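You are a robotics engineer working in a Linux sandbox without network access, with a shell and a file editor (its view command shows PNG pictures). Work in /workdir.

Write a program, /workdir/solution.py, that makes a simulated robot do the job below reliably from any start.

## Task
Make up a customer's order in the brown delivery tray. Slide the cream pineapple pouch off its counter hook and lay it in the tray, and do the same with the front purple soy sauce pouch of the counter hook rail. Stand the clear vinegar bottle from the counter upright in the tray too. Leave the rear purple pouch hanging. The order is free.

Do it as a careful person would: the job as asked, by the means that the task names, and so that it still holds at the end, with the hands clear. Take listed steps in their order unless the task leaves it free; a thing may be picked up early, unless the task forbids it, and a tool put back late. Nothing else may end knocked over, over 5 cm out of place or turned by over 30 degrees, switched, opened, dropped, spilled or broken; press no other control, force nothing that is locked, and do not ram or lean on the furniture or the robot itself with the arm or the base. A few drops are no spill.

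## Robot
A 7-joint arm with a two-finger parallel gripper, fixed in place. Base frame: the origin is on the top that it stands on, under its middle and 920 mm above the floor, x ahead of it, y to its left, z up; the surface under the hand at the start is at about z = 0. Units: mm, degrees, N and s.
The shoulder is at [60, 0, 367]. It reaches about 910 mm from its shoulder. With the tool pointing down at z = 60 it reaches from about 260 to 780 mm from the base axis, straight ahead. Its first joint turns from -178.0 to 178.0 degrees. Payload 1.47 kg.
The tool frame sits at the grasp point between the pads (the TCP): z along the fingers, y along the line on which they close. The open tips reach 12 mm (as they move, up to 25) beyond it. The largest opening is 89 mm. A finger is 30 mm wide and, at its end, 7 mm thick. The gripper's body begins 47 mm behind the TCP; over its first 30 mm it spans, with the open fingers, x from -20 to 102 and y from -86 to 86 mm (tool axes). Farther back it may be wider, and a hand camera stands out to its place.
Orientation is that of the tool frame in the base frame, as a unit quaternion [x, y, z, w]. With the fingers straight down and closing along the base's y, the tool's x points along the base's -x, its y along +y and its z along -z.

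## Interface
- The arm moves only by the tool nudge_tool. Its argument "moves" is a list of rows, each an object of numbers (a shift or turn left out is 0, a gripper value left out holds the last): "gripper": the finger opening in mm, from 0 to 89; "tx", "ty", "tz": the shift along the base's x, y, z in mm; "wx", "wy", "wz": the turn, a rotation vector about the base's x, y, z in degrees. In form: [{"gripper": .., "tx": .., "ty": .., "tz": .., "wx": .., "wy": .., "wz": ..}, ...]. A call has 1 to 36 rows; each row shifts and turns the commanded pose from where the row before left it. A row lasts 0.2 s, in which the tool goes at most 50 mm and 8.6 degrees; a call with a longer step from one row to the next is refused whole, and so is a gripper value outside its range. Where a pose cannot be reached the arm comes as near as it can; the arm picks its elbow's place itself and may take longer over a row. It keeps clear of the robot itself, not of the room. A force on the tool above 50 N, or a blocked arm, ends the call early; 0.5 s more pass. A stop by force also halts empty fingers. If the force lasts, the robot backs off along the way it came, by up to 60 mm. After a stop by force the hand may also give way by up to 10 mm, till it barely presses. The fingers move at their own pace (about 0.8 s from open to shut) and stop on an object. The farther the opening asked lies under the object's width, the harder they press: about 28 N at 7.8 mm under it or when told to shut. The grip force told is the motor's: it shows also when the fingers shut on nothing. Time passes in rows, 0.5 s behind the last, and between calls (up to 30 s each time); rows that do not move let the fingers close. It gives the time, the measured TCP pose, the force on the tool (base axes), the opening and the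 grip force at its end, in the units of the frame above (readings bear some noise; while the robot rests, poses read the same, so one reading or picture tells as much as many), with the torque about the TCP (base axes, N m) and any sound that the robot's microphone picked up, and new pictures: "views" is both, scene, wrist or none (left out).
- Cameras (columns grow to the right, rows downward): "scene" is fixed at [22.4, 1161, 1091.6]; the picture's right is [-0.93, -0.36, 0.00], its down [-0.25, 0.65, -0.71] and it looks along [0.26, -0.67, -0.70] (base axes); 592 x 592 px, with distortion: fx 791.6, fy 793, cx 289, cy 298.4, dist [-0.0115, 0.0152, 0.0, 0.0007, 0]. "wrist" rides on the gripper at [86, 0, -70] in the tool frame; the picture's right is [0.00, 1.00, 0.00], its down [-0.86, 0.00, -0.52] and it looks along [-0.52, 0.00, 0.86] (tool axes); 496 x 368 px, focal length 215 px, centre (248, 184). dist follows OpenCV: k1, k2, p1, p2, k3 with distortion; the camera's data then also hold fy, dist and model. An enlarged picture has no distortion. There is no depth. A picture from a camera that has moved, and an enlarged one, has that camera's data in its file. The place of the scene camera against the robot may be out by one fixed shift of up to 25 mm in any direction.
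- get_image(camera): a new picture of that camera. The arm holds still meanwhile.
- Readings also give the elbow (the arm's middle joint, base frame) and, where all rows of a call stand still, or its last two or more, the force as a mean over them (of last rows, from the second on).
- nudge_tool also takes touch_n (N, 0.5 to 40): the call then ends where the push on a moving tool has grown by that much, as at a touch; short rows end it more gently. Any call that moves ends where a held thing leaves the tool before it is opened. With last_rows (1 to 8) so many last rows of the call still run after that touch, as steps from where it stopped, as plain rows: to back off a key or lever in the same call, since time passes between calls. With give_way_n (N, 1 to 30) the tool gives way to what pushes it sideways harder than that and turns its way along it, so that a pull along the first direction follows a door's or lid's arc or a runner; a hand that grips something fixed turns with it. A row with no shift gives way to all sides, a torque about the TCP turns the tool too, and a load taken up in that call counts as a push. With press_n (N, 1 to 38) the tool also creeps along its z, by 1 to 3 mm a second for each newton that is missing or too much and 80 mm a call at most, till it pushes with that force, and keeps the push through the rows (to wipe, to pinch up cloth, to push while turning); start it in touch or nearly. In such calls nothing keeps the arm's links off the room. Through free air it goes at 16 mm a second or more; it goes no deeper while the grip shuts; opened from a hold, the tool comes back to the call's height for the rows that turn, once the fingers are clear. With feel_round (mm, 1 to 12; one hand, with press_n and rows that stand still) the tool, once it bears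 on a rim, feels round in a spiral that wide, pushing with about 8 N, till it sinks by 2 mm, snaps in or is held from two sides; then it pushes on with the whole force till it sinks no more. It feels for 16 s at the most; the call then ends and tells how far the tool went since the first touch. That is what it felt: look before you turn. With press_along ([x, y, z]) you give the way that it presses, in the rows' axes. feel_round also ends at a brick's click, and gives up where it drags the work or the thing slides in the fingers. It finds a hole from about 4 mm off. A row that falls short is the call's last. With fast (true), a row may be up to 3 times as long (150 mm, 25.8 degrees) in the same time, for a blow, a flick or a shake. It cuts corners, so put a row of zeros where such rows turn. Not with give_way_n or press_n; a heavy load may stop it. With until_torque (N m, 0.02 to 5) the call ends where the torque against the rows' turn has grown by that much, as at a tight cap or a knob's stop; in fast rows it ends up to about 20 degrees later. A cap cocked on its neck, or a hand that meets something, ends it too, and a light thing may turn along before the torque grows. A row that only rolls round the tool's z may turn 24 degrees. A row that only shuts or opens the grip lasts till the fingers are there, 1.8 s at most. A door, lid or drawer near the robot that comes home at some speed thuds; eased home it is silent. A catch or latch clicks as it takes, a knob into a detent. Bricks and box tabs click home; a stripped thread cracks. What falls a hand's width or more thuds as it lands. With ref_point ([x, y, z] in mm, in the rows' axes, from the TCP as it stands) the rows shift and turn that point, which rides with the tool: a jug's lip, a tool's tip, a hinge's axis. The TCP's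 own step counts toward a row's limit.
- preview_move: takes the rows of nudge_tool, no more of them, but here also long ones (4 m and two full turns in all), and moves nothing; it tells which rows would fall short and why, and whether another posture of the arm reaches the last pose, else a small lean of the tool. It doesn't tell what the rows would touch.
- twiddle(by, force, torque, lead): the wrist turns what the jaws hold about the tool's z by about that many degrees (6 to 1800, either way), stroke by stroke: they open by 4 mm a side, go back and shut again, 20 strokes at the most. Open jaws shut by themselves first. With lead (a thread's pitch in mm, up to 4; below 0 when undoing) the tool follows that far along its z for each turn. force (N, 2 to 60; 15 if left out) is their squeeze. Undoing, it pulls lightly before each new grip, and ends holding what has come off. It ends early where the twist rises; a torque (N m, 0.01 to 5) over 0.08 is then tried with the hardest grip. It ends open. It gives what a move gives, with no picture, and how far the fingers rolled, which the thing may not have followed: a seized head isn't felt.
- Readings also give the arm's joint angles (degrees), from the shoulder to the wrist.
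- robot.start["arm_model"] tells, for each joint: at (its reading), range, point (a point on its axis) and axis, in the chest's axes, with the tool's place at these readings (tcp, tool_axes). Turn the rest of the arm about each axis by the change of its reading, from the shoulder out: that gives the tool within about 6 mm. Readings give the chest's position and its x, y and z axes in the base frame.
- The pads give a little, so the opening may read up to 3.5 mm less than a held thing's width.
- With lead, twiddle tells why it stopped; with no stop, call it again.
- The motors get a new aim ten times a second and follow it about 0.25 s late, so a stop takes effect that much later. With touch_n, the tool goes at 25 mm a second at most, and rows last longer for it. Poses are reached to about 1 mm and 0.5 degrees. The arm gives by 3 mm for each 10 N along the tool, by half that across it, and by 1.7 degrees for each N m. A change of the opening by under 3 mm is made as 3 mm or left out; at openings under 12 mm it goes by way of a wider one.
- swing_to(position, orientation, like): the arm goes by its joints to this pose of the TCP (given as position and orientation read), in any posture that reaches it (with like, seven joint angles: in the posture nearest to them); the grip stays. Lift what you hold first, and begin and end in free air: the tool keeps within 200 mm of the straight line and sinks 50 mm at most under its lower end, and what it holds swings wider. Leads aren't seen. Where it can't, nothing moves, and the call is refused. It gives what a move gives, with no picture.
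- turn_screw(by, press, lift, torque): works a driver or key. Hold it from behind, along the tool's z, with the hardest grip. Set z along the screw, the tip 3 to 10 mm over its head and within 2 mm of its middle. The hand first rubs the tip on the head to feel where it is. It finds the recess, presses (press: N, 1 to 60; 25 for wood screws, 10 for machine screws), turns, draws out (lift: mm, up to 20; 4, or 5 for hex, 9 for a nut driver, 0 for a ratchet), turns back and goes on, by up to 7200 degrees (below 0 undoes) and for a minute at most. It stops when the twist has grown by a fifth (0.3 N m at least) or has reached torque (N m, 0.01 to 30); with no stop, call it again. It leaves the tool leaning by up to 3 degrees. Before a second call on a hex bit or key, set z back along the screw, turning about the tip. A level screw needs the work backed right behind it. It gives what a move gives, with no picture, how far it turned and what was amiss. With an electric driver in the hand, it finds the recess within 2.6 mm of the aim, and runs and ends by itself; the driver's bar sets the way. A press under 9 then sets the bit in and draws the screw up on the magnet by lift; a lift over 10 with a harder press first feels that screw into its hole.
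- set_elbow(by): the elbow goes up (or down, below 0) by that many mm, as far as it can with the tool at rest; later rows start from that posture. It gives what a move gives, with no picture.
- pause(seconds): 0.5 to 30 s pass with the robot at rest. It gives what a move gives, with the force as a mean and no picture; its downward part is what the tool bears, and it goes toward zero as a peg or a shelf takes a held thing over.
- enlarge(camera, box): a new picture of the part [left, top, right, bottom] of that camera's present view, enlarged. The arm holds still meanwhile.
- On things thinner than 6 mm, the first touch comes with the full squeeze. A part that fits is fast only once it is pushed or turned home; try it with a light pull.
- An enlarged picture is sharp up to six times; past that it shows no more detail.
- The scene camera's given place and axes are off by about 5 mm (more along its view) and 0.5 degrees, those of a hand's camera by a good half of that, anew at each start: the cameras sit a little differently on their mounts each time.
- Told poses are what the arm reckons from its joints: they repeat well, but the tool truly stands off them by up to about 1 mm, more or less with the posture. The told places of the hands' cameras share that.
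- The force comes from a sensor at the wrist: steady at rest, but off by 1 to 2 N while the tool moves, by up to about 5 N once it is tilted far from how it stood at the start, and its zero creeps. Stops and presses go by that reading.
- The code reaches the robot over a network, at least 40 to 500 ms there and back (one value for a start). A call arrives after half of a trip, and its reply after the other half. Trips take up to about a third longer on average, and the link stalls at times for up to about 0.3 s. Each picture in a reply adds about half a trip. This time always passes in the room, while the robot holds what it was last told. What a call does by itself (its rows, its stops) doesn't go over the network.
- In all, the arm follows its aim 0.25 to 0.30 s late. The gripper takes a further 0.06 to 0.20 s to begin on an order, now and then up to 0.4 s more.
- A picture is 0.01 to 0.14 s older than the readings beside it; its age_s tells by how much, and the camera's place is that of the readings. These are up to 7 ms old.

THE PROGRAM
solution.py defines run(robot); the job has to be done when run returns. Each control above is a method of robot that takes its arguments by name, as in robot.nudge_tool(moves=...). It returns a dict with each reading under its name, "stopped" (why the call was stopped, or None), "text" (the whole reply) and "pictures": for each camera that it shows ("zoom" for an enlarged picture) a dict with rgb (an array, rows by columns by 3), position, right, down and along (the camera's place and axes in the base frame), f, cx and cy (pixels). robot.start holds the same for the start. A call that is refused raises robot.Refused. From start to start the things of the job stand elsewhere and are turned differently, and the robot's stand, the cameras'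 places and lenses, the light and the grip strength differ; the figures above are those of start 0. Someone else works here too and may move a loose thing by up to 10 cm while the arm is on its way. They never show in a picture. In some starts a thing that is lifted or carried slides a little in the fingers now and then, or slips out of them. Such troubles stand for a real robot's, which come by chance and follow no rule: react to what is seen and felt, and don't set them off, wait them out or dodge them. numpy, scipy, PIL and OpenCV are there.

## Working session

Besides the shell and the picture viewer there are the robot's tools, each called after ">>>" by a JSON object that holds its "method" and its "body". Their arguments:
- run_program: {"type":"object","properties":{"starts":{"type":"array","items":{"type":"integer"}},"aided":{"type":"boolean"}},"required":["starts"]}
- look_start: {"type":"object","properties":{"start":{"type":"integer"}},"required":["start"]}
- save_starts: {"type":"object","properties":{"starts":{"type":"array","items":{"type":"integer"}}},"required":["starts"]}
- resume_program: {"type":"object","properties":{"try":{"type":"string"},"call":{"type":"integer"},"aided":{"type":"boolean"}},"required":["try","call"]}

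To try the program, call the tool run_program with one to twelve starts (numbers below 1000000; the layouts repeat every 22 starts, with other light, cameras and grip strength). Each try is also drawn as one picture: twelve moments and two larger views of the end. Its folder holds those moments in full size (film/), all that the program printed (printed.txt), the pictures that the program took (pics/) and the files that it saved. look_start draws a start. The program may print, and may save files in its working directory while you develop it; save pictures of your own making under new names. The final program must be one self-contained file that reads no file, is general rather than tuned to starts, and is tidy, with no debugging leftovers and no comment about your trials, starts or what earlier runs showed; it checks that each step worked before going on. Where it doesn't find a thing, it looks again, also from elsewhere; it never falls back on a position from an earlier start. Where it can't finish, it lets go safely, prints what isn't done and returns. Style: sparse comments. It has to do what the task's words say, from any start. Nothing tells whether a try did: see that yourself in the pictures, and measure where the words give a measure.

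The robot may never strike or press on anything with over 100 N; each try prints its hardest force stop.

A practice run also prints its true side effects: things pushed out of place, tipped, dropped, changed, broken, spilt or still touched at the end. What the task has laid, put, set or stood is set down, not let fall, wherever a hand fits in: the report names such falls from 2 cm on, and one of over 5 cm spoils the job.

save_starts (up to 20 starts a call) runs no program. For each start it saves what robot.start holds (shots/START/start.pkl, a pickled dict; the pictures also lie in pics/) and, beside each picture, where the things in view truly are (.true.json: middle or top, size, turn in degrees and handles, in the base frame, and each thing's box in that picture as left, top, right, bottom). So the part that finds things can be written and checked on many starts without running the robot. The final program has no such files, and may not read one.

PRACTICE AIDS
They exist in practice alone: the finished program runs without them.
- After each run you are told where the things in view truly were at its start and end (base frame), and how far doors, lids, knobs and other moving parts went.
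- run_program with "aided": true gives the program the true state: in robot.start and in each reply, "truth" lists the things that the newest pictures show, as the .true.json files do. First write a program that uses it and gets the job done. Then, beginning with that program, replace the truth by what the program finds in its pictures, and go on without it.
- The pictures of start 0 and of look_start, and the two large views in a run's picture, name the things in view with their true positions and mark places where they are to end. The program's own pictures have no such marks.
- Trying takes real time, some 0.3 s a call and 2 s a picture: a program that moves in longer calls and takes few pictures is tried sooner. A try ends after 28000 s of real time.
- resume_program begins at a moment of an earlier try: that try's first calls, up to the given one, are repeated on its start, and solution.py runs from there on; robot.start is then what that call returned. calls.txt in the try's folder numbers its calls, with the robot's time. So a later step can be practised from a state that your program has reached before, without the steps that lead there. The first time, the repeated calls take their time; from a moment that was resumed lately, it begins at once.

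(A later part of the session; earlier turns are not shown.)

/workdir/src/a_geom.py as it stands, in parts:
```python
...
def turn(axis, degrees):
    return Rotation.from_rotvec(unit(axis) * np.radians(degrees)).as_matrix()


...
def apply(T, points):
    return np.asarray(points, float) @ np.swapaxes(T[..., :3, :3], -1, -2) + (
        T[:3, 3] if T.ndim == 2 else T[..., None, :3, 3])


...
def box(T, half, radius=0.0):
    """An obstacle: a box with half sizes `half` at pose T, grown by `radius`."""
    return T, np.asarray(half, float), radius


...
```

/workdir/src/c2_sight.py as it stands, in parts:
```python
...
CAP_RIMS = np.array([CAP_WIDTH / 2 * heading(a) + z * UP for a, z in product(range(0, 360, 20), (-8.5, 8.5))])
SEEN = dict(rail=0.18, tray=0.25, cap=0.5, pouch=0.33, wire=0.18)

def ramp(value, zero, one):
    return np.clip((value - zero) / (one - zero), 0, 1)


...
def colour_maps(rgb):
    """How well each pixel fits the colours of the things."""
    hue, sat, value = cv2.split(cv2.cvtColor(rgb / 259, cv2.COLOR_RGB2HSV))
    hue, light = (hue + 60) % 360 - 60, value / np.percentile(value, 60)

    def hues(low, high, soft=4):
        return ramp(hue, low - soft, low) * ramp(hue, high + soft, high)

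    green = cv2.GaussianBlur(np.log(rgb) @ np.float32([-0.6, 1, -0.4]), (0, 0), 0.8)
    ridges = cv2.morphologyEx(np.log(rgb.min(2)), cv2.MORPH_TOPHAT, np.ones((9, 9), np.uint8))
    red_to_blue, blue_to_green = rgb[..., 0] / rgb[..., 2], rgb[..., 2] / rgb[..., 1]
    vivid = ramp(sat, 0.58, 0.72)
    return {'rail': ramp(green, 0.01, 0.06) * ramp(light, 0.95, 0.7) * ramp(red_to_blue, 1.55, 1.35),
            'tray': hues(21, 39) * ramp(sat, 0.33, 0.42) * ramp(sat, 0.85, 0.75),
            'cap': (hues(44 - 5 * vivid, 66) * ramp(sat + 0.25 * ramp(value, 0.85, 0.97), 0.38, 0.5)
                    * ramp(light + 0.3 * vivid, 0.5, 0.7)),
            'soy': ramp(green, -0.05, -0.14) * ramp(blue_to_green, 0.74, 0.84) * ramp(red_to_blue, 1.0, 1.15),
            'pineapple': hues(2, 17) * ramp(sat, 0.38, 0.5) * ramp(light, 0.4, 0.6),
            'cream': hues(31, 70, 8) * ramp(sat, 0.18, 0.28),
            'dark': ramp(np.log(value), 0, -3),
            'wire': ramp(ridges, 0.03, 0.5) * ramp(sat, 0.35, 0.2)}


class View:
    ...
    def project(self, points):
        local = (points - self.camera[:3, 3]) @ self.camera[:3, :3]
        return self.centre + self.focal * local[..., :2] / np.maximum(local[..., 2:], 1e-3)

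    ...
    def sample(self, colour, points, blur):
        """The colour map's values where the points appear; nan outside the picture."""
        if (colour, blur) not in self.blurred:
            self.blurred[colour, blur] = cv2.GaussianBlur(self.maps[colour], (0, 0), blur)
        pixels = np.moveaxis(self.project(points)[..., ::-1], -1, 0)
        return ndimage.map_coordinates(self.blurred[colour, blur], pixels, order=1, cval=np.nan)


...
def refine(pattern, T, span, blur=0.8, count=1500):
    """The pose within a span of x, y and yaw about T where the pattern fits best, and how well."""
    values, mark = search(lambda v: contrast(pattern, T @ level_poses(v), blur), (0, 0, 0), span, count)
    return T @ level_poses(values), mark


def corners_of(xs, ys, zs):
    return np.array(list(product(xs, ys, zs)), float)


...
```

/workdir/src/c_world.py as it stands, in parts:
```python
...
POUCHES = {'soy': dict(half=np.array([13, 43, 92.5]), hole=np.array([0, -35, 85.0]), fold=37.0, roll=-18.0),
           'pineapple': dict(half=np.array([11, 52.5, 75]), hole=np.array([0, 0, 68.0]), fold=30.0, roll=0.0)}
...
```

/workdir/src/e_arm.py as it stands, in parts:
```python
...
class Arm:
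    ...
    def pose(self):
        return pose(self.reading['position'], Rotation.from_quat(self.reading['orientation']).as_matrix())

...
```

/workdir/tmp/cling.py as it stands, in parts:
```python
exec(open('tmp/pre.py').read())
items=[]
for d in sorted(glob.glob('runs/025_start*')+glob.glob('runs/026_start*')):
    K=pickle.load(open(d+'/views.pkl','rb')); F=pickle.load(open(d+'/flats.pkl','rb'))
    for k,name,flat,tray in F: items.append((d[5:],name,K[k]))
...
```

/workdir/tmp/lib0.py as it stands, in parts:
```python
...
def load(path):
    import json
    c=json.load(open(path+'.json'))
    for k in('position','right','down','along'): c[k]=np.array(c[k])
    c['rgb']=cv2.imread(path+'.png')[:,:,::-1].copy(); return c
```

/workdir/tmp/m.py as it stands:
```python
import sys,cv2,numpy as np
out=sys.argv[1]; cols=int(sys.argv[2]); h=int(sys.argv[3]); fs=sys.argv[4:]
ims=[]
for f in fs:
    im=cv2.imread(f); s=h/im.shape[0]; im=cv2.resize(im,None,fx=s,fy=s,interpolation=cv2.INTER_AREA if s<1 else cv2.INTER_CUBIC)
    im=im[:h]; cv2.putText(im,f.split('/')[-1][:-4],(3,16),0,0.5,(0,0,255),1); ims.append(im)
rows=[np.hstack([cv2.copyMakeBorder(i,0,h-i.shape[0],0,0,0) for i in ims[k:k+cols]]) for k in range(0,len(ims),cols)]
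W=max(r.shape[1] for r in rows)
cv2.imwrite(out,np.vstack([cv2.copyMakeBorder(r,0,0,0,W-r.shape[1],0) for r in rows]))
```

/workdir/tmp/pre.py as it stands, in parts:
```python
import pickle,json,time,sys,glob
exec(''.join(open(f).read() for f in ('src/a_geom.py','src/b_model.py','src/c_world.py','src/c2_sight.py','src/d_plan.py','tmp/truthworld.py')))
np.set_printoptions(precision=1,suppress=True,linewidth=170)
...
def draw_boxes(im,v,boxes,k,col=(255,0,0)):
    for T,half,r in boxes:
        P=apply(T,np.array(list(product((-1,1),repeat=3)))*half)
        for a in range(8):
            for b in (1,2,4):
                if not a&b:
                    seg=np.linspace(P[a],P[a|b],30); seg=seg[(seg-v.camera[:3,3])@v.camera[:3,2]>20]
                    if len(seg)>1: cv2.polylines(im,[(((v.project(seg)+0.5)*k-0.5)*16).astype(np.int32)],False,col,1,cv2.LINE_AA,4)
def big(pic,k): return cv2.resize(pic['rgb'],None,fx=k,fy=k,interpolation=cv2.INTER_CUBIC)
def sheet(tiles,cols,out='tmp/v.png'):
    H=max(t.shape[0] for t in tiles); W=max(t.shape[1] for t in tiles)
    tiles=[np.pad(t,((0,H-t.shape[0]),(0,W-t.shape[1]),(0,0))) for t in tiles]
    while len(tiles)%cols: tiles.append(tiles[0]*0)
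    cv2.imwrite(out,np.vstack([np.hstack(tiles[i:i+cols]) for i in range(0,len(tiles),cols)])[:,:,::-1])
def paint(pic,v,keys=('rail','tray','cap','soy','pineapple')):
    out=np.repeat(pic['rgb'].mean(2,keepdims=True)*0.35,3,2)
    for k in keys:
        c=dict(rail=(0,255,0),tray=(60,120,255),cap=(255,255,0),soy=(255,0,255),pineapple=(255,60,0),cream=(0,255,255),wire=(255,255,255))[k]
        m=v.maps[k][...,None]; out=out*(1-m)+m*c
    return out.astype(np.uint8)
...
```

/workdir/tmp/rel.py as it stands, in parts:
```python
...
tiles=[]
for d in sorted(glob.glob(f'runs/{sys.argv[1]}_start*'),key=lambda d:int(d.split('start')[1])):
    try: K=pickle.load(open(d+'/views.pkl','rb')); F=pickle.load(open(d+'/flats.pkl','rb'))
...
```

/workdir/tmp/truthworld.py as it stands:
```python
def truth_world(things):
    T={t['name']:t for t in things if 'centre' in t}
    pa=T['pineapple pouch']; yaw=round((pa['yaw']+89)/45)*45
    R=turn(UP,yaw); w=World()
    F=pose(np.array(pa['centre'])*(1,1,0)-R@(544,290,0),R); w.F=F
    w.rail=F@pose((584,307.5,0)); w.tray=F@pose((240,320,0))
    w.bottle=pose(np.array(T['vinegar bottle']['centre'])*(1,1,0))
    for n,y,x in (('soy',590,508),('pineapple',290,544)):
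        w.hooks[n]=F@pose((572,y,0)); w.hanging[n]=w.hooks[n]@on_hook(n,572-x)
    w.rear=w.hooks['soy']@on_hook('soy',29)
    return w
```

```bash
cd /workdir && cut -c1-150 runs/027_start44/log.txt; python3 tmp/m.py tmp/v.png 6 260 runs/027_start44/pics/*zoom*.png runs/028_start13/pics/*zoom*.png; ls runs/027_start44/pics
```

```text
  116.7 grip 24 p[285,341,80] F[0.6,-0.5,-0.9] w23.9/0 q[70,21,-3,142,-92,34,156] 
  118.8 move p[250,338,122] F[1.0,-0.4,-1.2] w23.6/0 q[73,11,1,148,-81,37,149] 
  118.8 film back p[250,338,122] F[1.0,-0.4,-1.2] w23.6/0 q[73,11,1,148,-81,37,149] 
  121.0 grip 3.0 p[250,339,122] F[0.8,-0.5,-0.2] w1.5/25 q[73,11,1,148,-80,38,149] 
  121.0 film shut p[250,339,122] F[0.8,-0.5,-0.2] w1.5/25 q[73,11,1,148,-80,38,149] 
  124.0 grip 3.0 p[250,338,122] F[0.8,-0.4,-0.2] w1.5/25 q[73,11,1,148,-80,38,149] 
  126.0 move p[285,341,80] F[0.9,-0.9,0.1] w1.5/25 q[70,21,-2,142,-92,34,156] 
  127.5 grip 40 p[285,341,80] F[0.7,-0.8,-0.1] w40.1/0 q[70,21,-2,142,-92,34,156] 
  132.2 move p[285,341,80] F[0.8,-0.4,-0.1] w40.1/0 q[3,47,65,144,-107,72,150] 
  132.2 film rolled p[285,341,80] F[0.8,-0.4,-0.1] w40.1/0 q[3,47,65,144,-107,72,150] 
  134.8 move p[251,339,122] F[0.9,-0.5,0.1] w40.1/0 q[0,42,76,147,-98,74,149] 
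  134.8 film back p[251,339,122] F[0.9,-0.5,0.1] w40.1/0 q[0,42,76,147,-98,74,149] 
  136.9 grip 3.0 p[251,339,122] F[0.7,-0.5,0.1] w4.0/0 q[0,42,76,147,-97,74,149] 
  136.9 film shut p[251,339,122] F[0.7,-0.5,0.1] w4.0/0 q[0,42,76,147,-97,74,149] 
  139.9 grip 3.0 p[251,339,122] F[0.8,-0.5,-0.1] w4.0/0 q[0,42,76,147,-97,74,149] 
  141.6 grip 56 p[251,339,122] F[0.9,-0.5,0.0] w55.7/0 q[0,42,76,147,-97,74,149] 
  142.8 move p[250,339,172] F[0.9,-0.3,0.2] w55.7/0 q[-11,38,90,149,-89,74,142] 
  142.8 film end p[250,339,172] F[0.9,-0.3,0.2] w55.7/0 q[-11,38,90,149,-89,74,142] 
084_zoom.json
084_zoom.png
086_zoom.json
086_zoom.png
094_zoom.json
094_zoom.png
096_zoom.json
096_zoom.png
098_zoom.json
098_zoom.png
104_zoom.json
104_zoom.png
```

View /workdir/tmp/v.png

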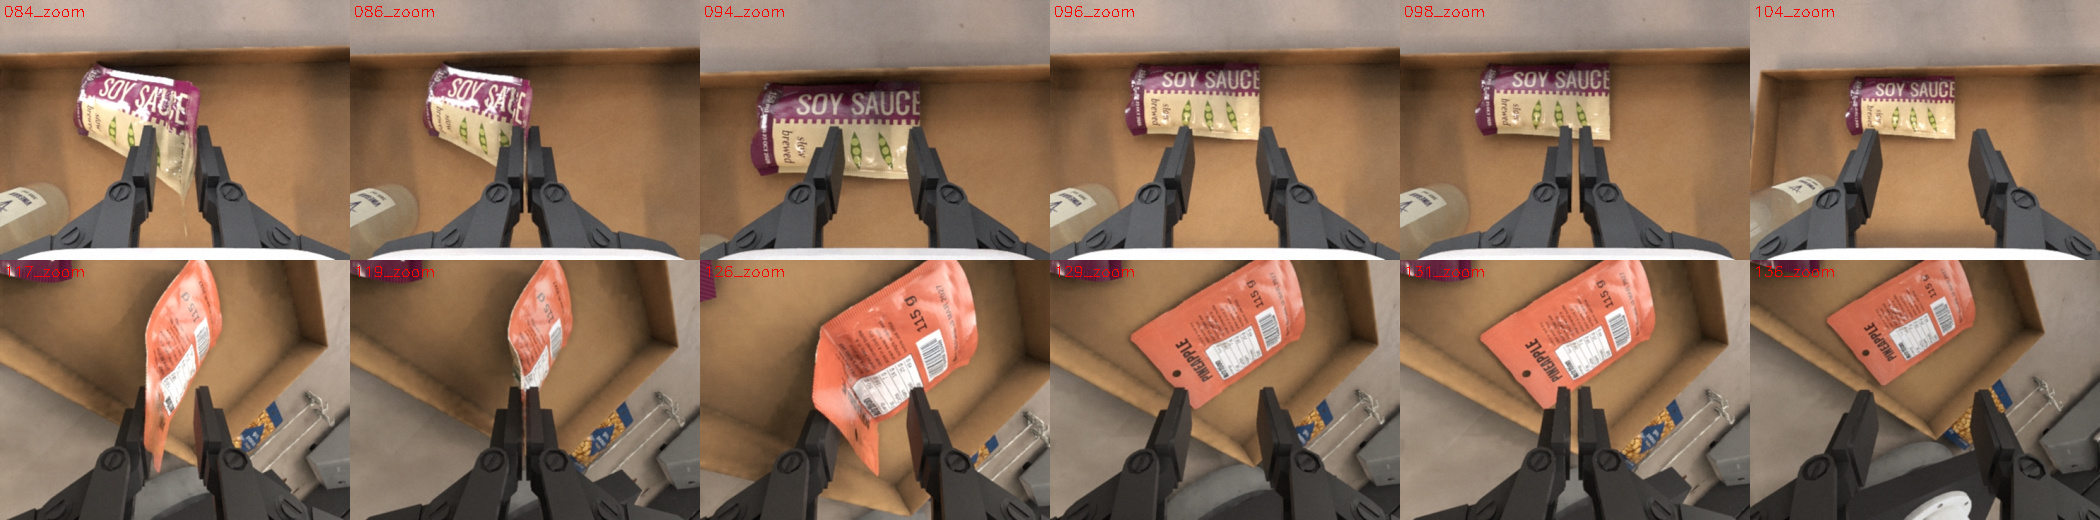

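```bash
cd /workdir && for f in runs/01[45]_start*/log.txt runs/02[56]_start*/log.txt; do echo -n "${f:5:11} "; grep -oP ' w\K[\d.]+/\d+' $f | awk -F/ '$2>3{printf "%s ",$2}'; echo; done | cut -c1-200; grep -B14 -A2 "w1.5/12" runs/025_start44/log.txt | cut -c1-140 | head -30
```

```text
014_start0/ 28 28 28 28 28 28 24 24 24 25 24 24 25 25 25 24 25 25 24 25 25 24 25 26 25 25 24 
014_start13 28 28 28 28 28 28 25 25 25 25 25 24 25 25 24 
014_start17 28 28 28 28 28 28 26 25 24 25 25 24 25 25 25 25 27 25 25 25 25 24 25 
014_start4/ 28 28 28 28 28 26 25 24 25 24 25 24 24 25 24 25 25 25 25 24 24 25 24 25 25 
015_start0/ 28 28 28 28 27 27 25 25 25 25 25 25 24 25 24 24 24 26 27 24 25 24 24 24 25 25 24 
015_start13 28 28 28 28 28 28 28 28 28 28 26 25 25 25 29 24 24 25 25 24 25 25 25 25 25 25 24 
015_start17 28 28 28 28 28 28 25 24 25 25 24 24 25 24 25 25 26 25 25 25 24 25 25 25 25 25 24 24 
015_start4/ 28 28 28 28 28 26 25 25 25 25 25 25 25 24 24 25 24 25 25 24 25 25 24 25 25 
015_start41 28 28 28 28 28 
015_start46 23 23 23 23 23 23 20 20 19 20 20 20 20 20 20 20 20 20 20 20 20 20 19 20 20 19 20 20 20 
015_start54 19 20 19 20 20 20 16 17 17 16 17 17 17 16 17 17 17 17 17 17 16 16 17 17 
015_start63 28 28 28 28 28 28 25 25 25 25 24 25 25 25 25 25 25 27 25 24 24 25 24 25 25 24 24 
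025_start40 23 23 23 23 23 23 19 20 20 20 20 20 20 20 20 20 20 22 20 20 20 20 20 20 20 19 19 20 
025_start42 26 26 26 25 25 24 24 22 23 23 23 23 19 23 23 22 23 23 22 22 22 23 23 22 23 23 22 
025_start43 26 25 25 25 25 25 21 22 22 21 22 22 21 22 21 23 22 22 22 22 22 22 22 22 22 21 
025_start44 28 28 28 28 28 27 25 25 26 25 25 25 25 25 25 25 12 12 12 12 12 12 12 12 12 12 
025_start45 28 28 28 28 28 26 25 25 24 24 25 25 25 25 24 25 25 24 25 25 25 24 24 25 25 24 
025_start47 28 28 28 28 28 28 27 24 24 25 24 25 25 24 25 25 25 27 25 25 25 24 24 25 25 24 24 
025_start48 27 27 27 27 27 26 25 24 24 23 24 24 24 24 23 25 24 24 23 24 24 24 24 24 24 
025_start49 28 27 28 28 28 27 25 25 25 25 25 25 25 25 25 25 24 24 24 24 24 24 24 25 25 24 
025_start50 28 28 28 28 28 28 25 25 25 25 25 25 25 25 25 25 26 25 25 25 25 24 25 25 25 24 25 
025_start51 28 28 28 28 28 28 24 25 25 24 25 25 24 24 24 25 24 25 25 25 25 25 24 25 25 25 25 24 
025_start52 28 28 28 29 28 27 25 25 24 25 25 25 24 25 25 24 25 25 24 24 25 25 25 24 25 25 
025_start53 28 28 28 28 28 28 25 24 24 24 25 24 25 24 25 25 25 24 25 24 24 24 25 25 25 25 25 24 
026_start40 23 23 23 23 23 14 20 20 19 19 19 20 20 20 19 21 19 20 20 20 20 20 19 19 20 20 
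026_start44 28 28 28 28 28 26 25 25 24 25 24 24 24 24 24 25 27 25 24 24 24 24 24 25 25 25 
026_start45 28 28 28 28 28 26 25 25 24 24 25 25 25 25 25 26 25 24 25 24 24 25 25 24 24 
026_start48 27 27 27 27 27 25 23 24 24 24 23 24 24 24 24 25 23 24 23 24 24 24 23 23 24 
   view 6
  119.8 move p[249,340,174] F[0.7,-0.5,-1.3] w55.7/0 q[72,1,2,150,-70,40,137] 
  121.8 swing dq 4.9 p[140,359,314] F[0.6,-0.4,-1.6] w55.7/0 q[86,-11,4,131,-23,72,141] 
   view 7
  123.8 grip 24.0 p[140,360,315] F[0.7,-0.7,-1.2] w23.9/0 q[86,-10,4,131,-23,73,141] 
  126.2 swing dq 4.2 p[397,343,393] F[1.1,-0.6,0.5] w23.6/0 q[68,-4,-5,119,-45,69,145] 
   view 8
  130.9 swing dq 1.1 p[384,357,373] F[0.7,-0.6,0.9] w23.6/0 q[68,4,1,115,-51,79,32] 
   view 9
  world rail [586.1 308.4] -0.1 tray [243.3 319.9] -0.6 bottle [189.2 492. ] {'soy': (array([577. , 586.7]), np.float64(-0.5)), 'pineapple':
  134.9 swing dq 0.6 p[531,327,349] F[0.9,-0.4,0.2] w23.6/0 q[38,6,1,112,-22,44,-38] 
  138.9 move p[529,327,279] F[0.9,-0.3,0.3] w23.9/0 q[38,11,0,118,-26,35,-32] 
  146.6 grip 0 p[529,327,279] F[0.7,-0.6,0.0] w2.1/12 q[38,11,0,118,-26,34,-32] 
  150.4 move p[482,327,286] F[0.1,-0.2,-1.4] w2.1/12 q[33,14,6,106,-2,60,-51] 
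  154.5 move p[420,327,290] F[0.7,-0.8,-0.7] w1.5/12 q[35,5,8,117,-1,58,-47] 
  156.7 move p[396,327,290] F[0.7,-0.9,-0.3] w2.1/12 q[32,10,8,110,8,71,-53] 
  158.4 move p[386,327,297] F[0.2,-0.5,-1.4] w2.1/12 q[30,15,8,103,13,82,-56] 
  160.6 move p[367,328,311] F[-1.1,0.6,-1.7] w1.5/12 q[31,12,9,104,13,83,-54] 
  163.7 move p[339,326,342] F[-0.5,0.0,-1.4] w1.5/12 q[34,-3,11,117,8,73,-47] 
tray check [-0.4 -0.1  0. ] 0.2 0.63 False
  167.0 swing dq 0.5 p[242,313,265] F[-0.2,0.3,-1.1] w1.5/12 q[43,-14,14,141,10,56,-32] 
  168.5 swing dq 0.7 p[171,254,189] F[0.2,0.0,-1.5] w1.5/12 q[52,-25,16,166,11,39,-16] 
tray check [-0.6 -0.2  0. ] 0.1 0.57 False
flat [242.1 199.9  15. ] -15.588477612054092 -0.9999999999999999
  174.5 move p[292,221,51] F[-1.4,0.8,-1.2] w1.5/12 q[38,21,0,146,33,30,-68] 
  176.5 grip 24.0 p[292,221,51] F[-0.8,0.4,-0.6] w23.9/0 q[38,21,0,146,33,30,-68] 
  177.9 move p[297,219,68] F[-0.8,0.3,-0.7] w23.9/0 q[38,18,-1,146,30,33,-66] 
```

```bash
cd /workdir && cat > tmp/ly.py <<'EOF'
exec(open('tmp/pre.py').read())
tiles=[]
for d in sorted(glob.glob('runs/025_start*'))[:12]:
    K=pickle.load(open(d+'/views.pkl','rb'))
    pic,cam,gain=K[-1]; v=View(pic,gain); v.camera=cam
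    t=np.hstack([pic['rgb'][40:340,60:440],paint(pic,v,('soy','pineapple','cap'))[40:340,60:440]]); t=cv2.resize(t,None,fx=0.8,fy=0.8,interpolation=cv2.INTER_AREA)
    cv2.putText(t,d[-2:],(3,14),0,0.5,(255,0,0)); tiles.append(t)
sheet(tiles,3)
EOF
python3 tmp/ly.py
```

```text
(no output)
```

View /workdir/tmp/v.png

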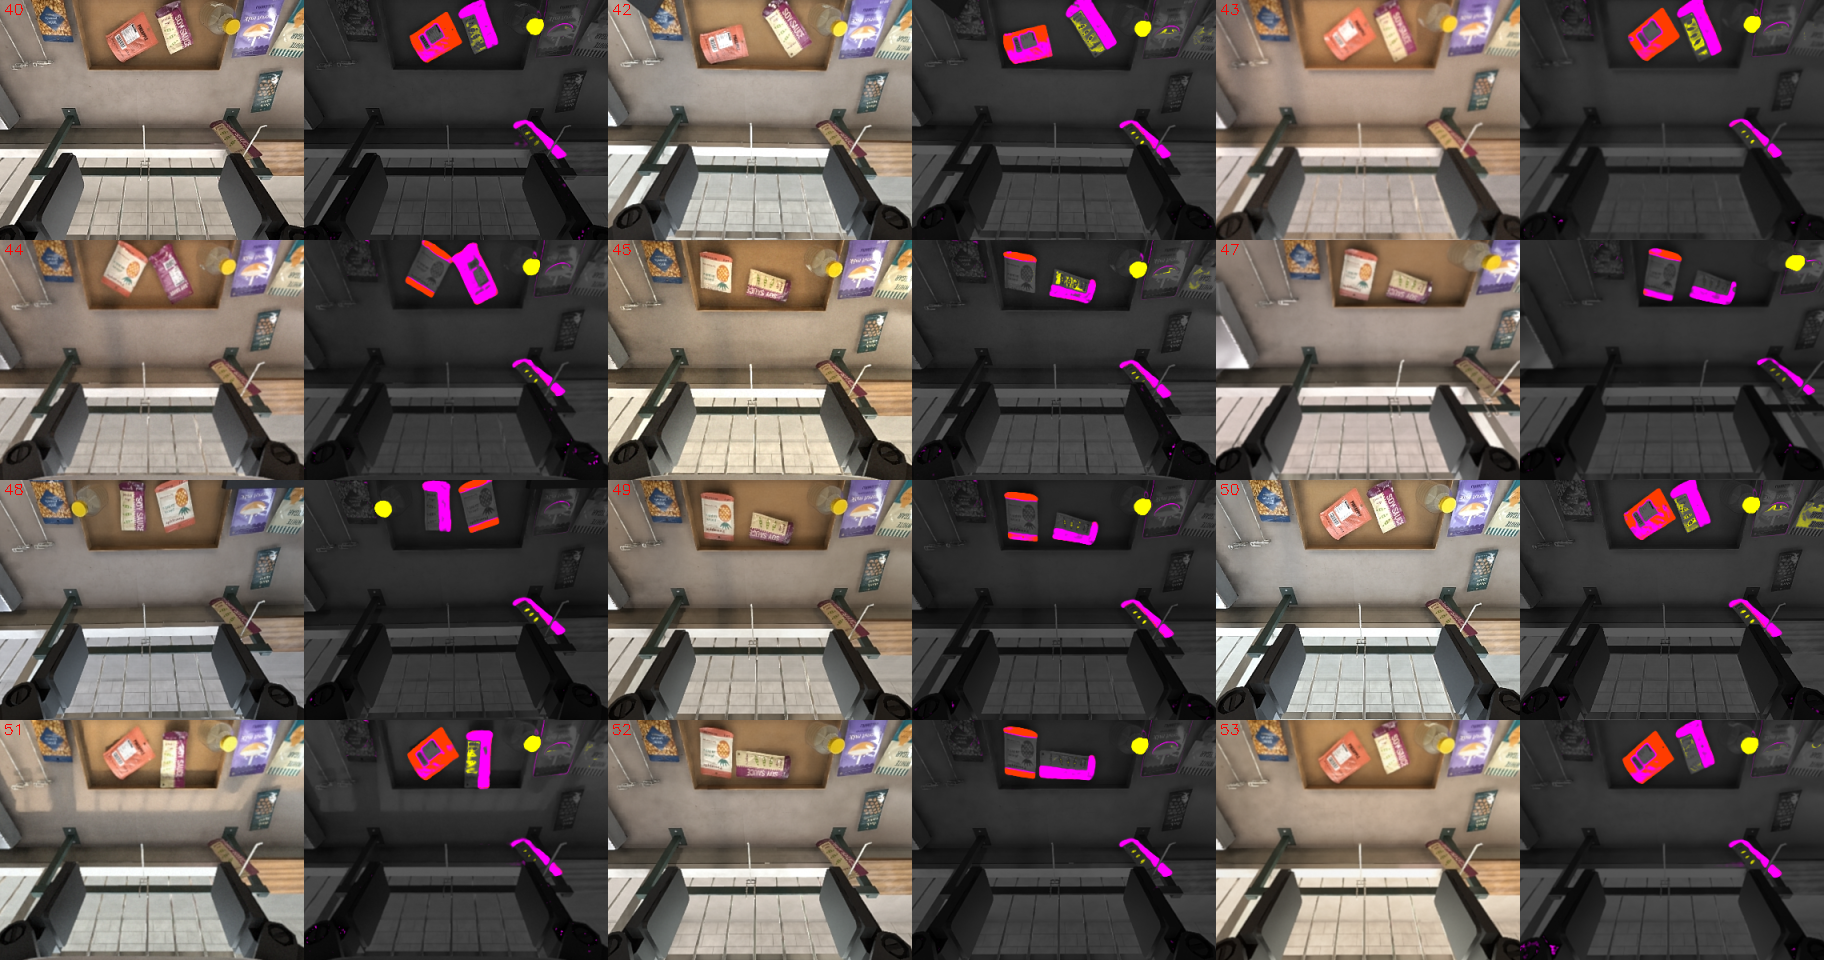

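```bash
cd /workdir && cat > tmp/ly2.py <<'EOF'
exec(open('tmp/pre.py').read())
for d in sorted(glob.glob('runs/025_start*')):
    K=pickle.load(open(d+'/views.pkl','rb')); F=pickle.load(open(d+'/flats.pkl','rb'))
    pic,cam,gain=K[-1]; v=View(pic,gain); v.camera=cam
    rgb=np.minimum((cv2.GaussianBlur(pic['rgb'].astype(np.float32),(0,0),0.7)+4)*gain,259).astype(np.float32)
    hue,sat,val=cv2.split(cv2.cvtColor(rgb/259,cv2.COLOR_RGB2HSV)); v.maps['h']=(hue+60)%360-60; v.maps['s']=sat
    out=[]
    for k,name,flat,tray in F:
        P=apply(flat,corners_of((0,),range(-35,36,3),range(-50,80,3)))
        m=np.maximum(v.sample('soy',P,.3),v.sample('pineapple',P,.3))>0.7
        h,s=v.sample('h',P,.3)[m],v.sample('s',P,.3)[m]
        out.append(f"{name} n{m.sum()} h{np.percentile(h,(5,25,50,75,95)).round()} s{(100*np.percentile(s,(5,25,50,75))).round()}")
    P=apply(tray,corners_of(range(-100,101,10),range(-220,221,10),(4,))); m=v.sample('tray',P,.3)>0.3
    print(d[-2:],*out,'tray',np.percentile(v.sample('h',P,.3)[m],(2,50)).round())
EOF
python3 tmp/ly2.py
```

```text
40 soy n401 h[-21. -16. -11.  -7.   8.] s[19. 25. 30. 39.] pineapple n560 h[10. 11. 11. 12. 15.] s[31. 49. 55. 57.] tray [21. 29.]
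42 soy n175 h[-27. -23. -12.  -7.   1.] s[19. 23. 26. 32.] pineapple n606 h[ 9. 10. 11. 12. 15.] s[28. 37. 42. 50.] tray [23. 30.]
43 soy n445 h[-22. -12.  -5.   1.   9.] s[21. 25. 28. 41.] pineapple n572 h[12. 13. 13. 14. 16.] s[32. 49. 54. 56.] tray [19. 29.]
44 soy n459 h[-30. -28. -24. -20.   5.] s[18. 25. 29. 36.] pineapple n189 h[11. 12. 13. 15. 17.] s[38. 50. 52. 54.] tray [21. 29.]
45 soy n230 h[-21. -12.  -8.  -4.  11.] s[18. 22. 26. 30.] pineapple n1 h[16. 16. 16. 16. 16.] s[33. 33. 33. 33.] tray [23. 29.]
47 soy n52 h[-2.  1.  2.  7. 13.] s[22. 23. 27. 29.] pineapple n162 h[10. 11. 12. 13. 16.] s[31. 32. 34. 37.] tray [26. 30.]
48 soy n394 h[-22. -16.  -9.  -5.   1.] s[18. 22. 25. 33.] pineapple n184 h[10. 11. 12. 14. 16.] s[37. 48. 52. 55.] tray [24. 29.]
49 soy n95 h[-10.  -6.  -3.   1.  11.] s[21. 24. 27. 29.] pineapple n186 h[ 8.  9. 10. 12. 15.] s[32. 37. 41. 43.] tray [23. 29.]
50 soy n401 h[-21. -17. -11.  -6.   7.] s[19. 24. 30. 38.] pineapple n584 h[11. 12. 13. 13. 16.] s[33. 44. 50. 53.] tray [21. 29.]
51 soy n543 h[-22. -15.  -8.  -2.   9.] s[21. 25. 32. 40.] pineapple n592 h[12. 13. 14. 15. 16.] s[32. 46. 53. 56.] tray [21. 30.]
52 soy n198 h[-24. -15. -10.  -5.   8.] s[20. 25. 27. 34.] pineapple n189 h[10. 11. 12. 13. 16.] s[36. 49. 51. 53.] tray [23. 29.]
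53 soy n400 h[-18. -13.  -8.  -2.   8.] s[18. 22. 26. 38.] pineapple n517 h[11. 13. 13. 14. 16.] s[32. 52. 56. 57.] tray [21. 30.]
```

```bash
cd /workdir && cp -r src tmp/src_026 && python3 - <<'EOF'
import re
p='src/c2_sight.py'; s=open(p).read()
s=s.replace("SEEN = dict(rail=0.18, tray=0.25, cap=0.5, pouch=0.33, wire=0.18)","SEEN = dict(rail=0.18, tray=0.25, cap=0.5, pouch=0.33, wire=0.18, lying=0.25)")
s=s.replace("""    vivid = ramp(sat, 0.58, 0.72)
""","""    vivid = ramp(sat, 0.58, 0.72)
    reddish = ramp(green, -0.05, -0.14) * ramp(blue_to_green, 0.74, 0.84) * ramp(red_to_blue, 1.0, 1.15)
""")
s=s.replace("""            'soy': ramp(green, -0.05, -0.14) * ramp(blue_to_green, 0.74, 0.84) * ramp(red_to_blue, 1.0, 1.15),
""","""            'soy': reddish,
            'lying soy': reddish * ramp(hue, 8, 3),
""")
s=s.replace("""            'cream':""","""            'lying pineapple': hues(8, 17, 3) * ramp(sat, 0.26, 0.34) * ramp(light, 0.5, 0.7),
            'cream':""")
s=s.rstrip('\n')+'''


def find_lying(view, name, T, span):
    """The pose of a pouch that lies on either face within a span of x and y about T, and how well it fits."""
    thick, wide, high = POUCHES[name]['half']
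    points = corners_of((0,), np.arange(-wide - 12, wide + 16, 8), np.arange(-high - 12, high + 16, 8))
    _, y, z = points.T
    whole = (np.abs(y) < wide) & (np.abs(z) < high)
    front = whole & ((y > 4) | (z < -72) if name == 'soy' else np.abs(z) > 59)
    fits = []
    for face, printed in ((1, front), (-1, whole)):
        flat = pose((0, 0, thick), turn((0, 1, 0), 90 * face))
        on, off = (np.resize(apply(flat, points[part]), (len(points) // 2, 3)) for part in (printed, ~printed))
        pattern = [(view, f'lying {name}', on, off)]
        found, mark = refine(pattern, refine(pattern, T, (*span, 180), 3, 12000)[0], (25, 25, 15))
        fits.append((found @ flat, mark))
    return max(fits, key=lambda fit: fit[1])


'''
open(p,'w').write(s)
EOF
cat > tmp/ly3.py <<'EOF'
exec(open('tmp/pre.py').read())
tiles=[]
for d in sorted(glob.glob(f'runs/{sys.argv[1]}_start*'))[:12]:
    K=pickle.load(open(d+'/views.pkl','rb')); F=pickle.load(open(d+'/flats.pkl','rb'))
    tray=F[0][3]; out=[]
    for k in (0,-1):
        pic,cam,gain=K[k]; v=View(pic,gain); v.camera=cam; im=big(pic,2)
        for name in POUCHES:
            t=time.time(); T,m=find_lying(v,name,tray,(260,330)); out.append(f'{name} {m:.2f} {time.time()-t:.1f}s')
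            draw_boxes(im,v,[box(T,POUCHES[name]['half']*(0,1,1))],2,(0,255,0) if T[2,0]<0 else (0,0,255))
            cv2.circle(im,tuple((2*v.project(apply(T,(0,0,70)))).astype(int).tolist()),4,(255,0,0),-1)
    print(d[-2:],*out)
    t=im[30:250,260:660].copy(); cv2.putText(t,d[-2:],(3,14),0,0.5,(255,0,0)); tiles.append(t)
sheet(tiles,4)
EOF
python3 tmp/ly3.py 025
```

```text
40 soy 0.09 0.9s pineapple 0.04 0.8s soy 0.71 0.9s pineapple 0.74 0.8s
42 soy 0.08 0.8s pineapple 0.08 0.8s soy 0.83 0.9s pineapple 0.67 0.8s
43 soy 0.04 0.9s pineapple 0.10 0.8s soy 0.81 0.9s pineapple 0.74 0.8s
44 soy 0.06 0.9s pineapple 0.09 0.8s soy 0.74 0.8s pineapple 0.83 0.8s
45 soy 0.08 0.8s pineapple 0.07 0.8s soy 0.63 0.8s pineapple 0.47 0.8s
47 soy 0.09 0.8s pineapple 0.02 0.8s soy 0.60 0.8s pineapple 0.84 0.8s
48 soy 0.07 0.8s pineapple 0.07 0.8s soy 0.70 0.8s pineapple 0.81 0.8s
49 soy 0.07 0.8s pineapple 0.08 0.8s soy 0.65 0.8s pineapple 0.81 0.8s
50 soy 0.10 0.8s pineapple 0.08 0.8s soy 0.71 0.8s pineapple 0.72 0.8s
51 soy 0.05 0.8s pineapple 0.05 0.8s soy 0.83 0.9s pineapple 0.74 0.8s
52 soy 0.09 0.9s pineapple 0.06 0.8s soy 0.83 0.8s pineapple 0.82 0.8s
53 soy 0.05 0.8s pineapple 0.06 0.8s soy 0.68 0.8s pineapple 0.73 0.8s
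```

View /workdir/tmp/v.png

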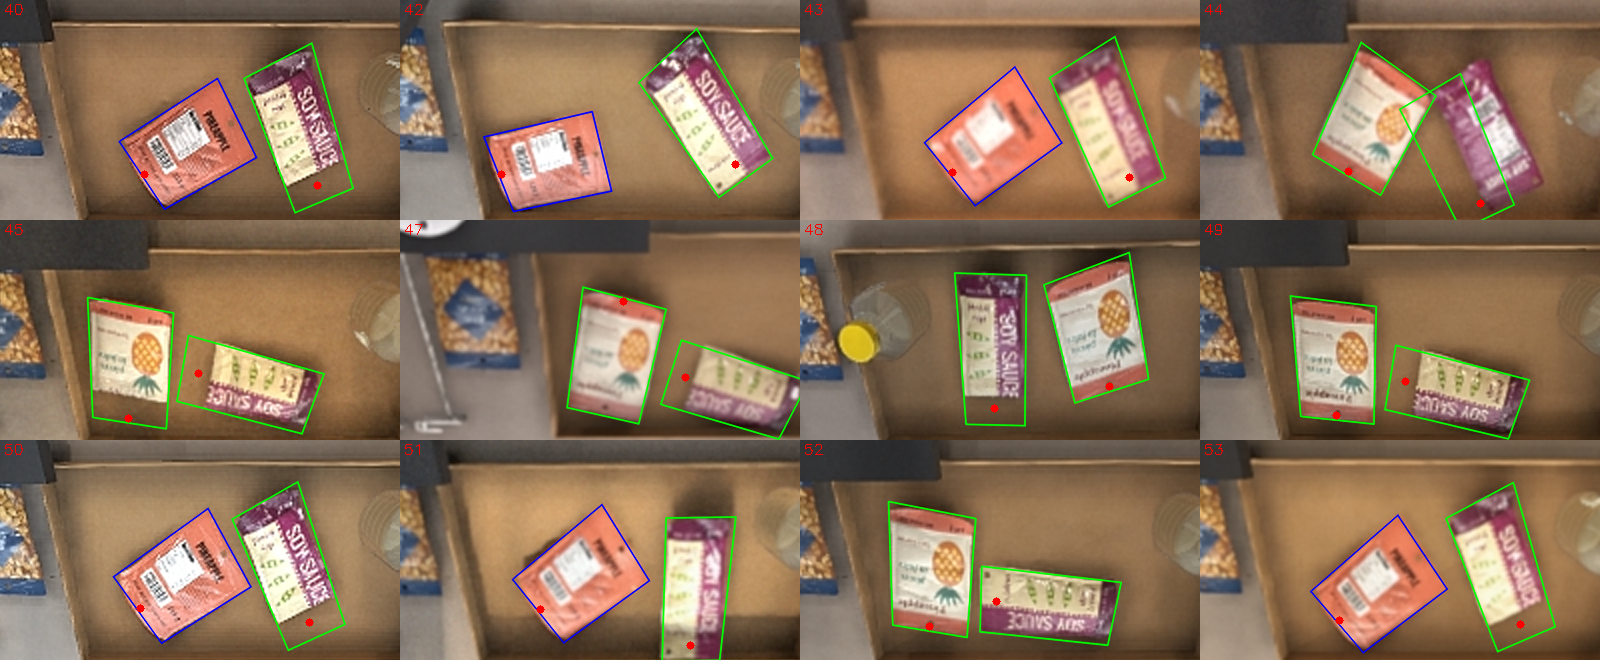

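```bash
cd /workdir && cat > tmp/ly4.py <<'EOF'
exec(open('tmp/pre.py').read())
tiles=[]
for d,name,fix in (('025_start44','soy',(0,-40,0)),('025_start40','pineapple',0),('025_start42','pineapple',0),('026_start48','pineapple',0),('025_start52','soy',0)):
    K=pickle.load(open(f'runs/{d}/views.pkl','rb')); F=pickle.load(open(f'runs/{d}/flats.pkl','rb'))
    pic,cam,gain=K[-2]; v=View(pic,gain); v.camera=cam
    T,m=find_lying(v,name,F[0][3],(260,330))
    ys,zs=np.meshgrid(np.arange(-90,90,0.5),np.arange(120,-120,-0.5))
    P=apply(T,np.stack([0*ys+T[2,0]*6,ys,zs],-1).reshape(-1,3)); u=v.project(P).reshape(*ys.shape,2).astype(np.float32)
    im=cv2.remap(pic['rgb'],u[...,0],u[...,1],cv2.INTER_CUBIC)
    for g in range(-100,101,20):
        cv2.putText(im,str(g),(0,240-2*g+4),0,0.35,(0,0,255)); cv2.line(im,(25,240-2*g),(35,240-2*g),(0,0,255))
        cv2.putText(im,str(g),(170+2*g,10),0,0.35,(0,0,255)); cv2.line(im,(180+2*g,12),(180+2*g,22),(0,0,255))
    tiles.append(im)
sheet(tiles,5)
EOF
python3 tmp/ly4.py
```

```text
(no output)
```

View /workdir/tmp/v.png

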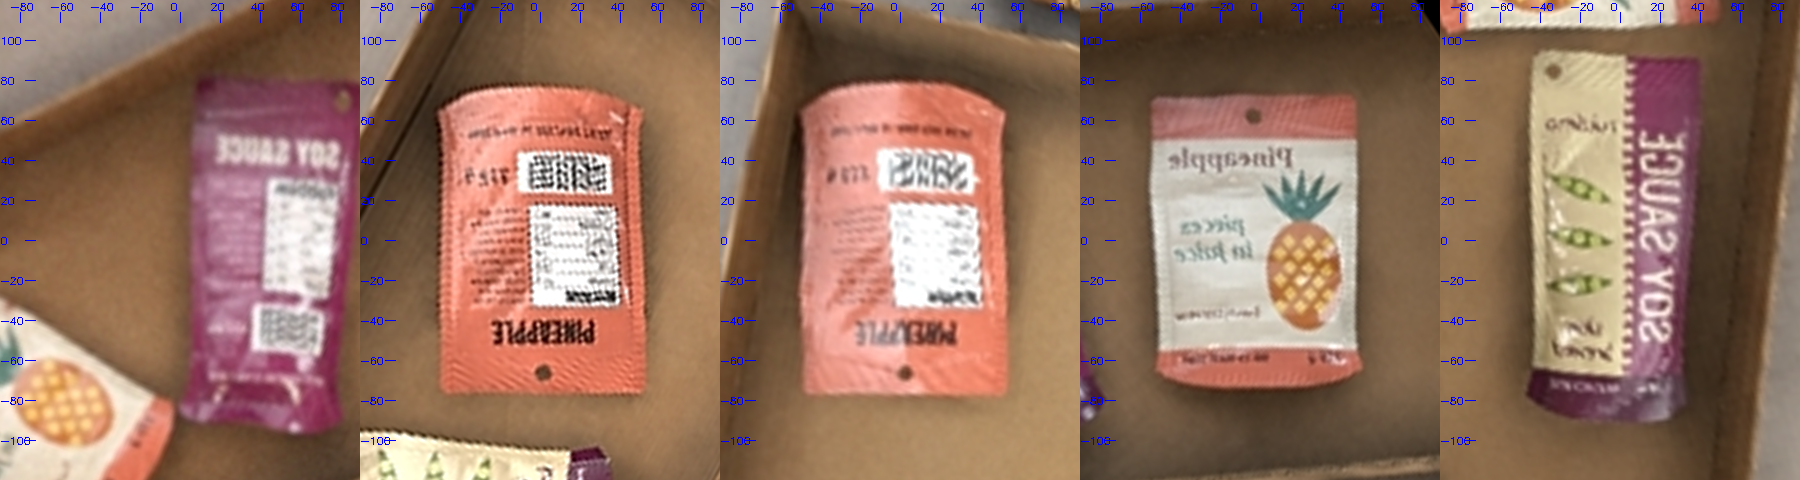

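```bash
cd /workdir && python3 - <<'EOF'
p='src/c2_sight.py'; s=open(p).read()
i=s.index('def find_lying')
s=s[:i]+'''def find_lying(view, name, T, span):
    """The pose of a pouch that lies on either face within a span of x and y about T, and how well it fits."""
    thick, wide, high = POUCHES[name]['half']
    points = corners_of((0,), np.arange(-wide - 12, wide + 16, 8), np.arange(-high - 12, high + 16, 8))
    _, y, z = points.T
    whole = (np.abs(y) < wide) & (np.abs(z) < high)
    front = (y > 4) | (z < -68) if name == 'soy' else np.abs(z) > 55
    label = (np.abs(y + 15) < 20) & (np.abs(z + 6) < 40)
    fits = []
    for face, printed in ((1, whole & front), (-1, whole & ~label)):
        flat = pose((0, 0, thick), turn((0, 1, 0), 90 * face))
        on, beyond, plain = (np.resize(apply(flat, points[part]), (printed.sum(), 3))
                             for part in (printed, ~whole, whole & ~printed))
        pattern = [(view, f'lying {name}', np.vstack([on] * 3), np.vstack([beyond, beyond[::-1], plain]))]
        found, mark = refine(pattern, refine(pattern, T, (*span, 180), 3, 12000)[0], (25, 25, 15))
        fits.append((found @ flat, mark))
    return max(fits, key=lambda fit: fit[1])


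'''
open(p,'w').write(s)
EOF
python3 tmp/ly3.py 025
```

```text
40 soy 0.02 2.3s pineapple 0.04 1.8s soy 0.69 2.2s pineapple 0.88 1.6s
42 soy 0.06 2.1s pineapple 0.09 1.6s soy 0.83 2.2s pineapple 0.85 1.7s
43 soy 0.02 2.2s pineapple 0.12 1.7s soy 0.78 2.1s pineapple 0.89 1.7s
44 soy 0.02 2.2s pineapple 0.10 1.7s soy 0.76 2.2s pineapple 0.89 1.7s
45 soy 0.07 2.2s pineapple 0.07 1.7s soy 0.59 2.2s pineapple 0.48 1.7s
47 soy 0.07 2.2s pineapple 0.02 1.7s soy 0.59 2.1s pineapple 0.84 1.7s
48 soy 0.06 2.1s pineapple 0.07 1.7s soy 0.68 2.1s pineapple 0.87 1.6s
49 soy 0.02 2.0s pineapple 0.09 1.6s soy 0.61 2.2s pineapple 0.87 1.6s
50 soy 0.07 2.1s pineapple 0.08 1.7s soy 0.68 2.1s pineapple 0.86 1.7s
51 soy 0.04 2.1s pineapple 0.05 1.6s soy 0.81 2.1s pineapple 0.89 1.6s
52 soy 0.08 2.1s pineapple 0.06 1.6s soy 0.80 2.2s pineapple 0.88 1.7s
53 soy 0.02 2.1s pineapple 0.07 1.8s soy 0.65 2.3s pineapple 0.89 1.6s
```

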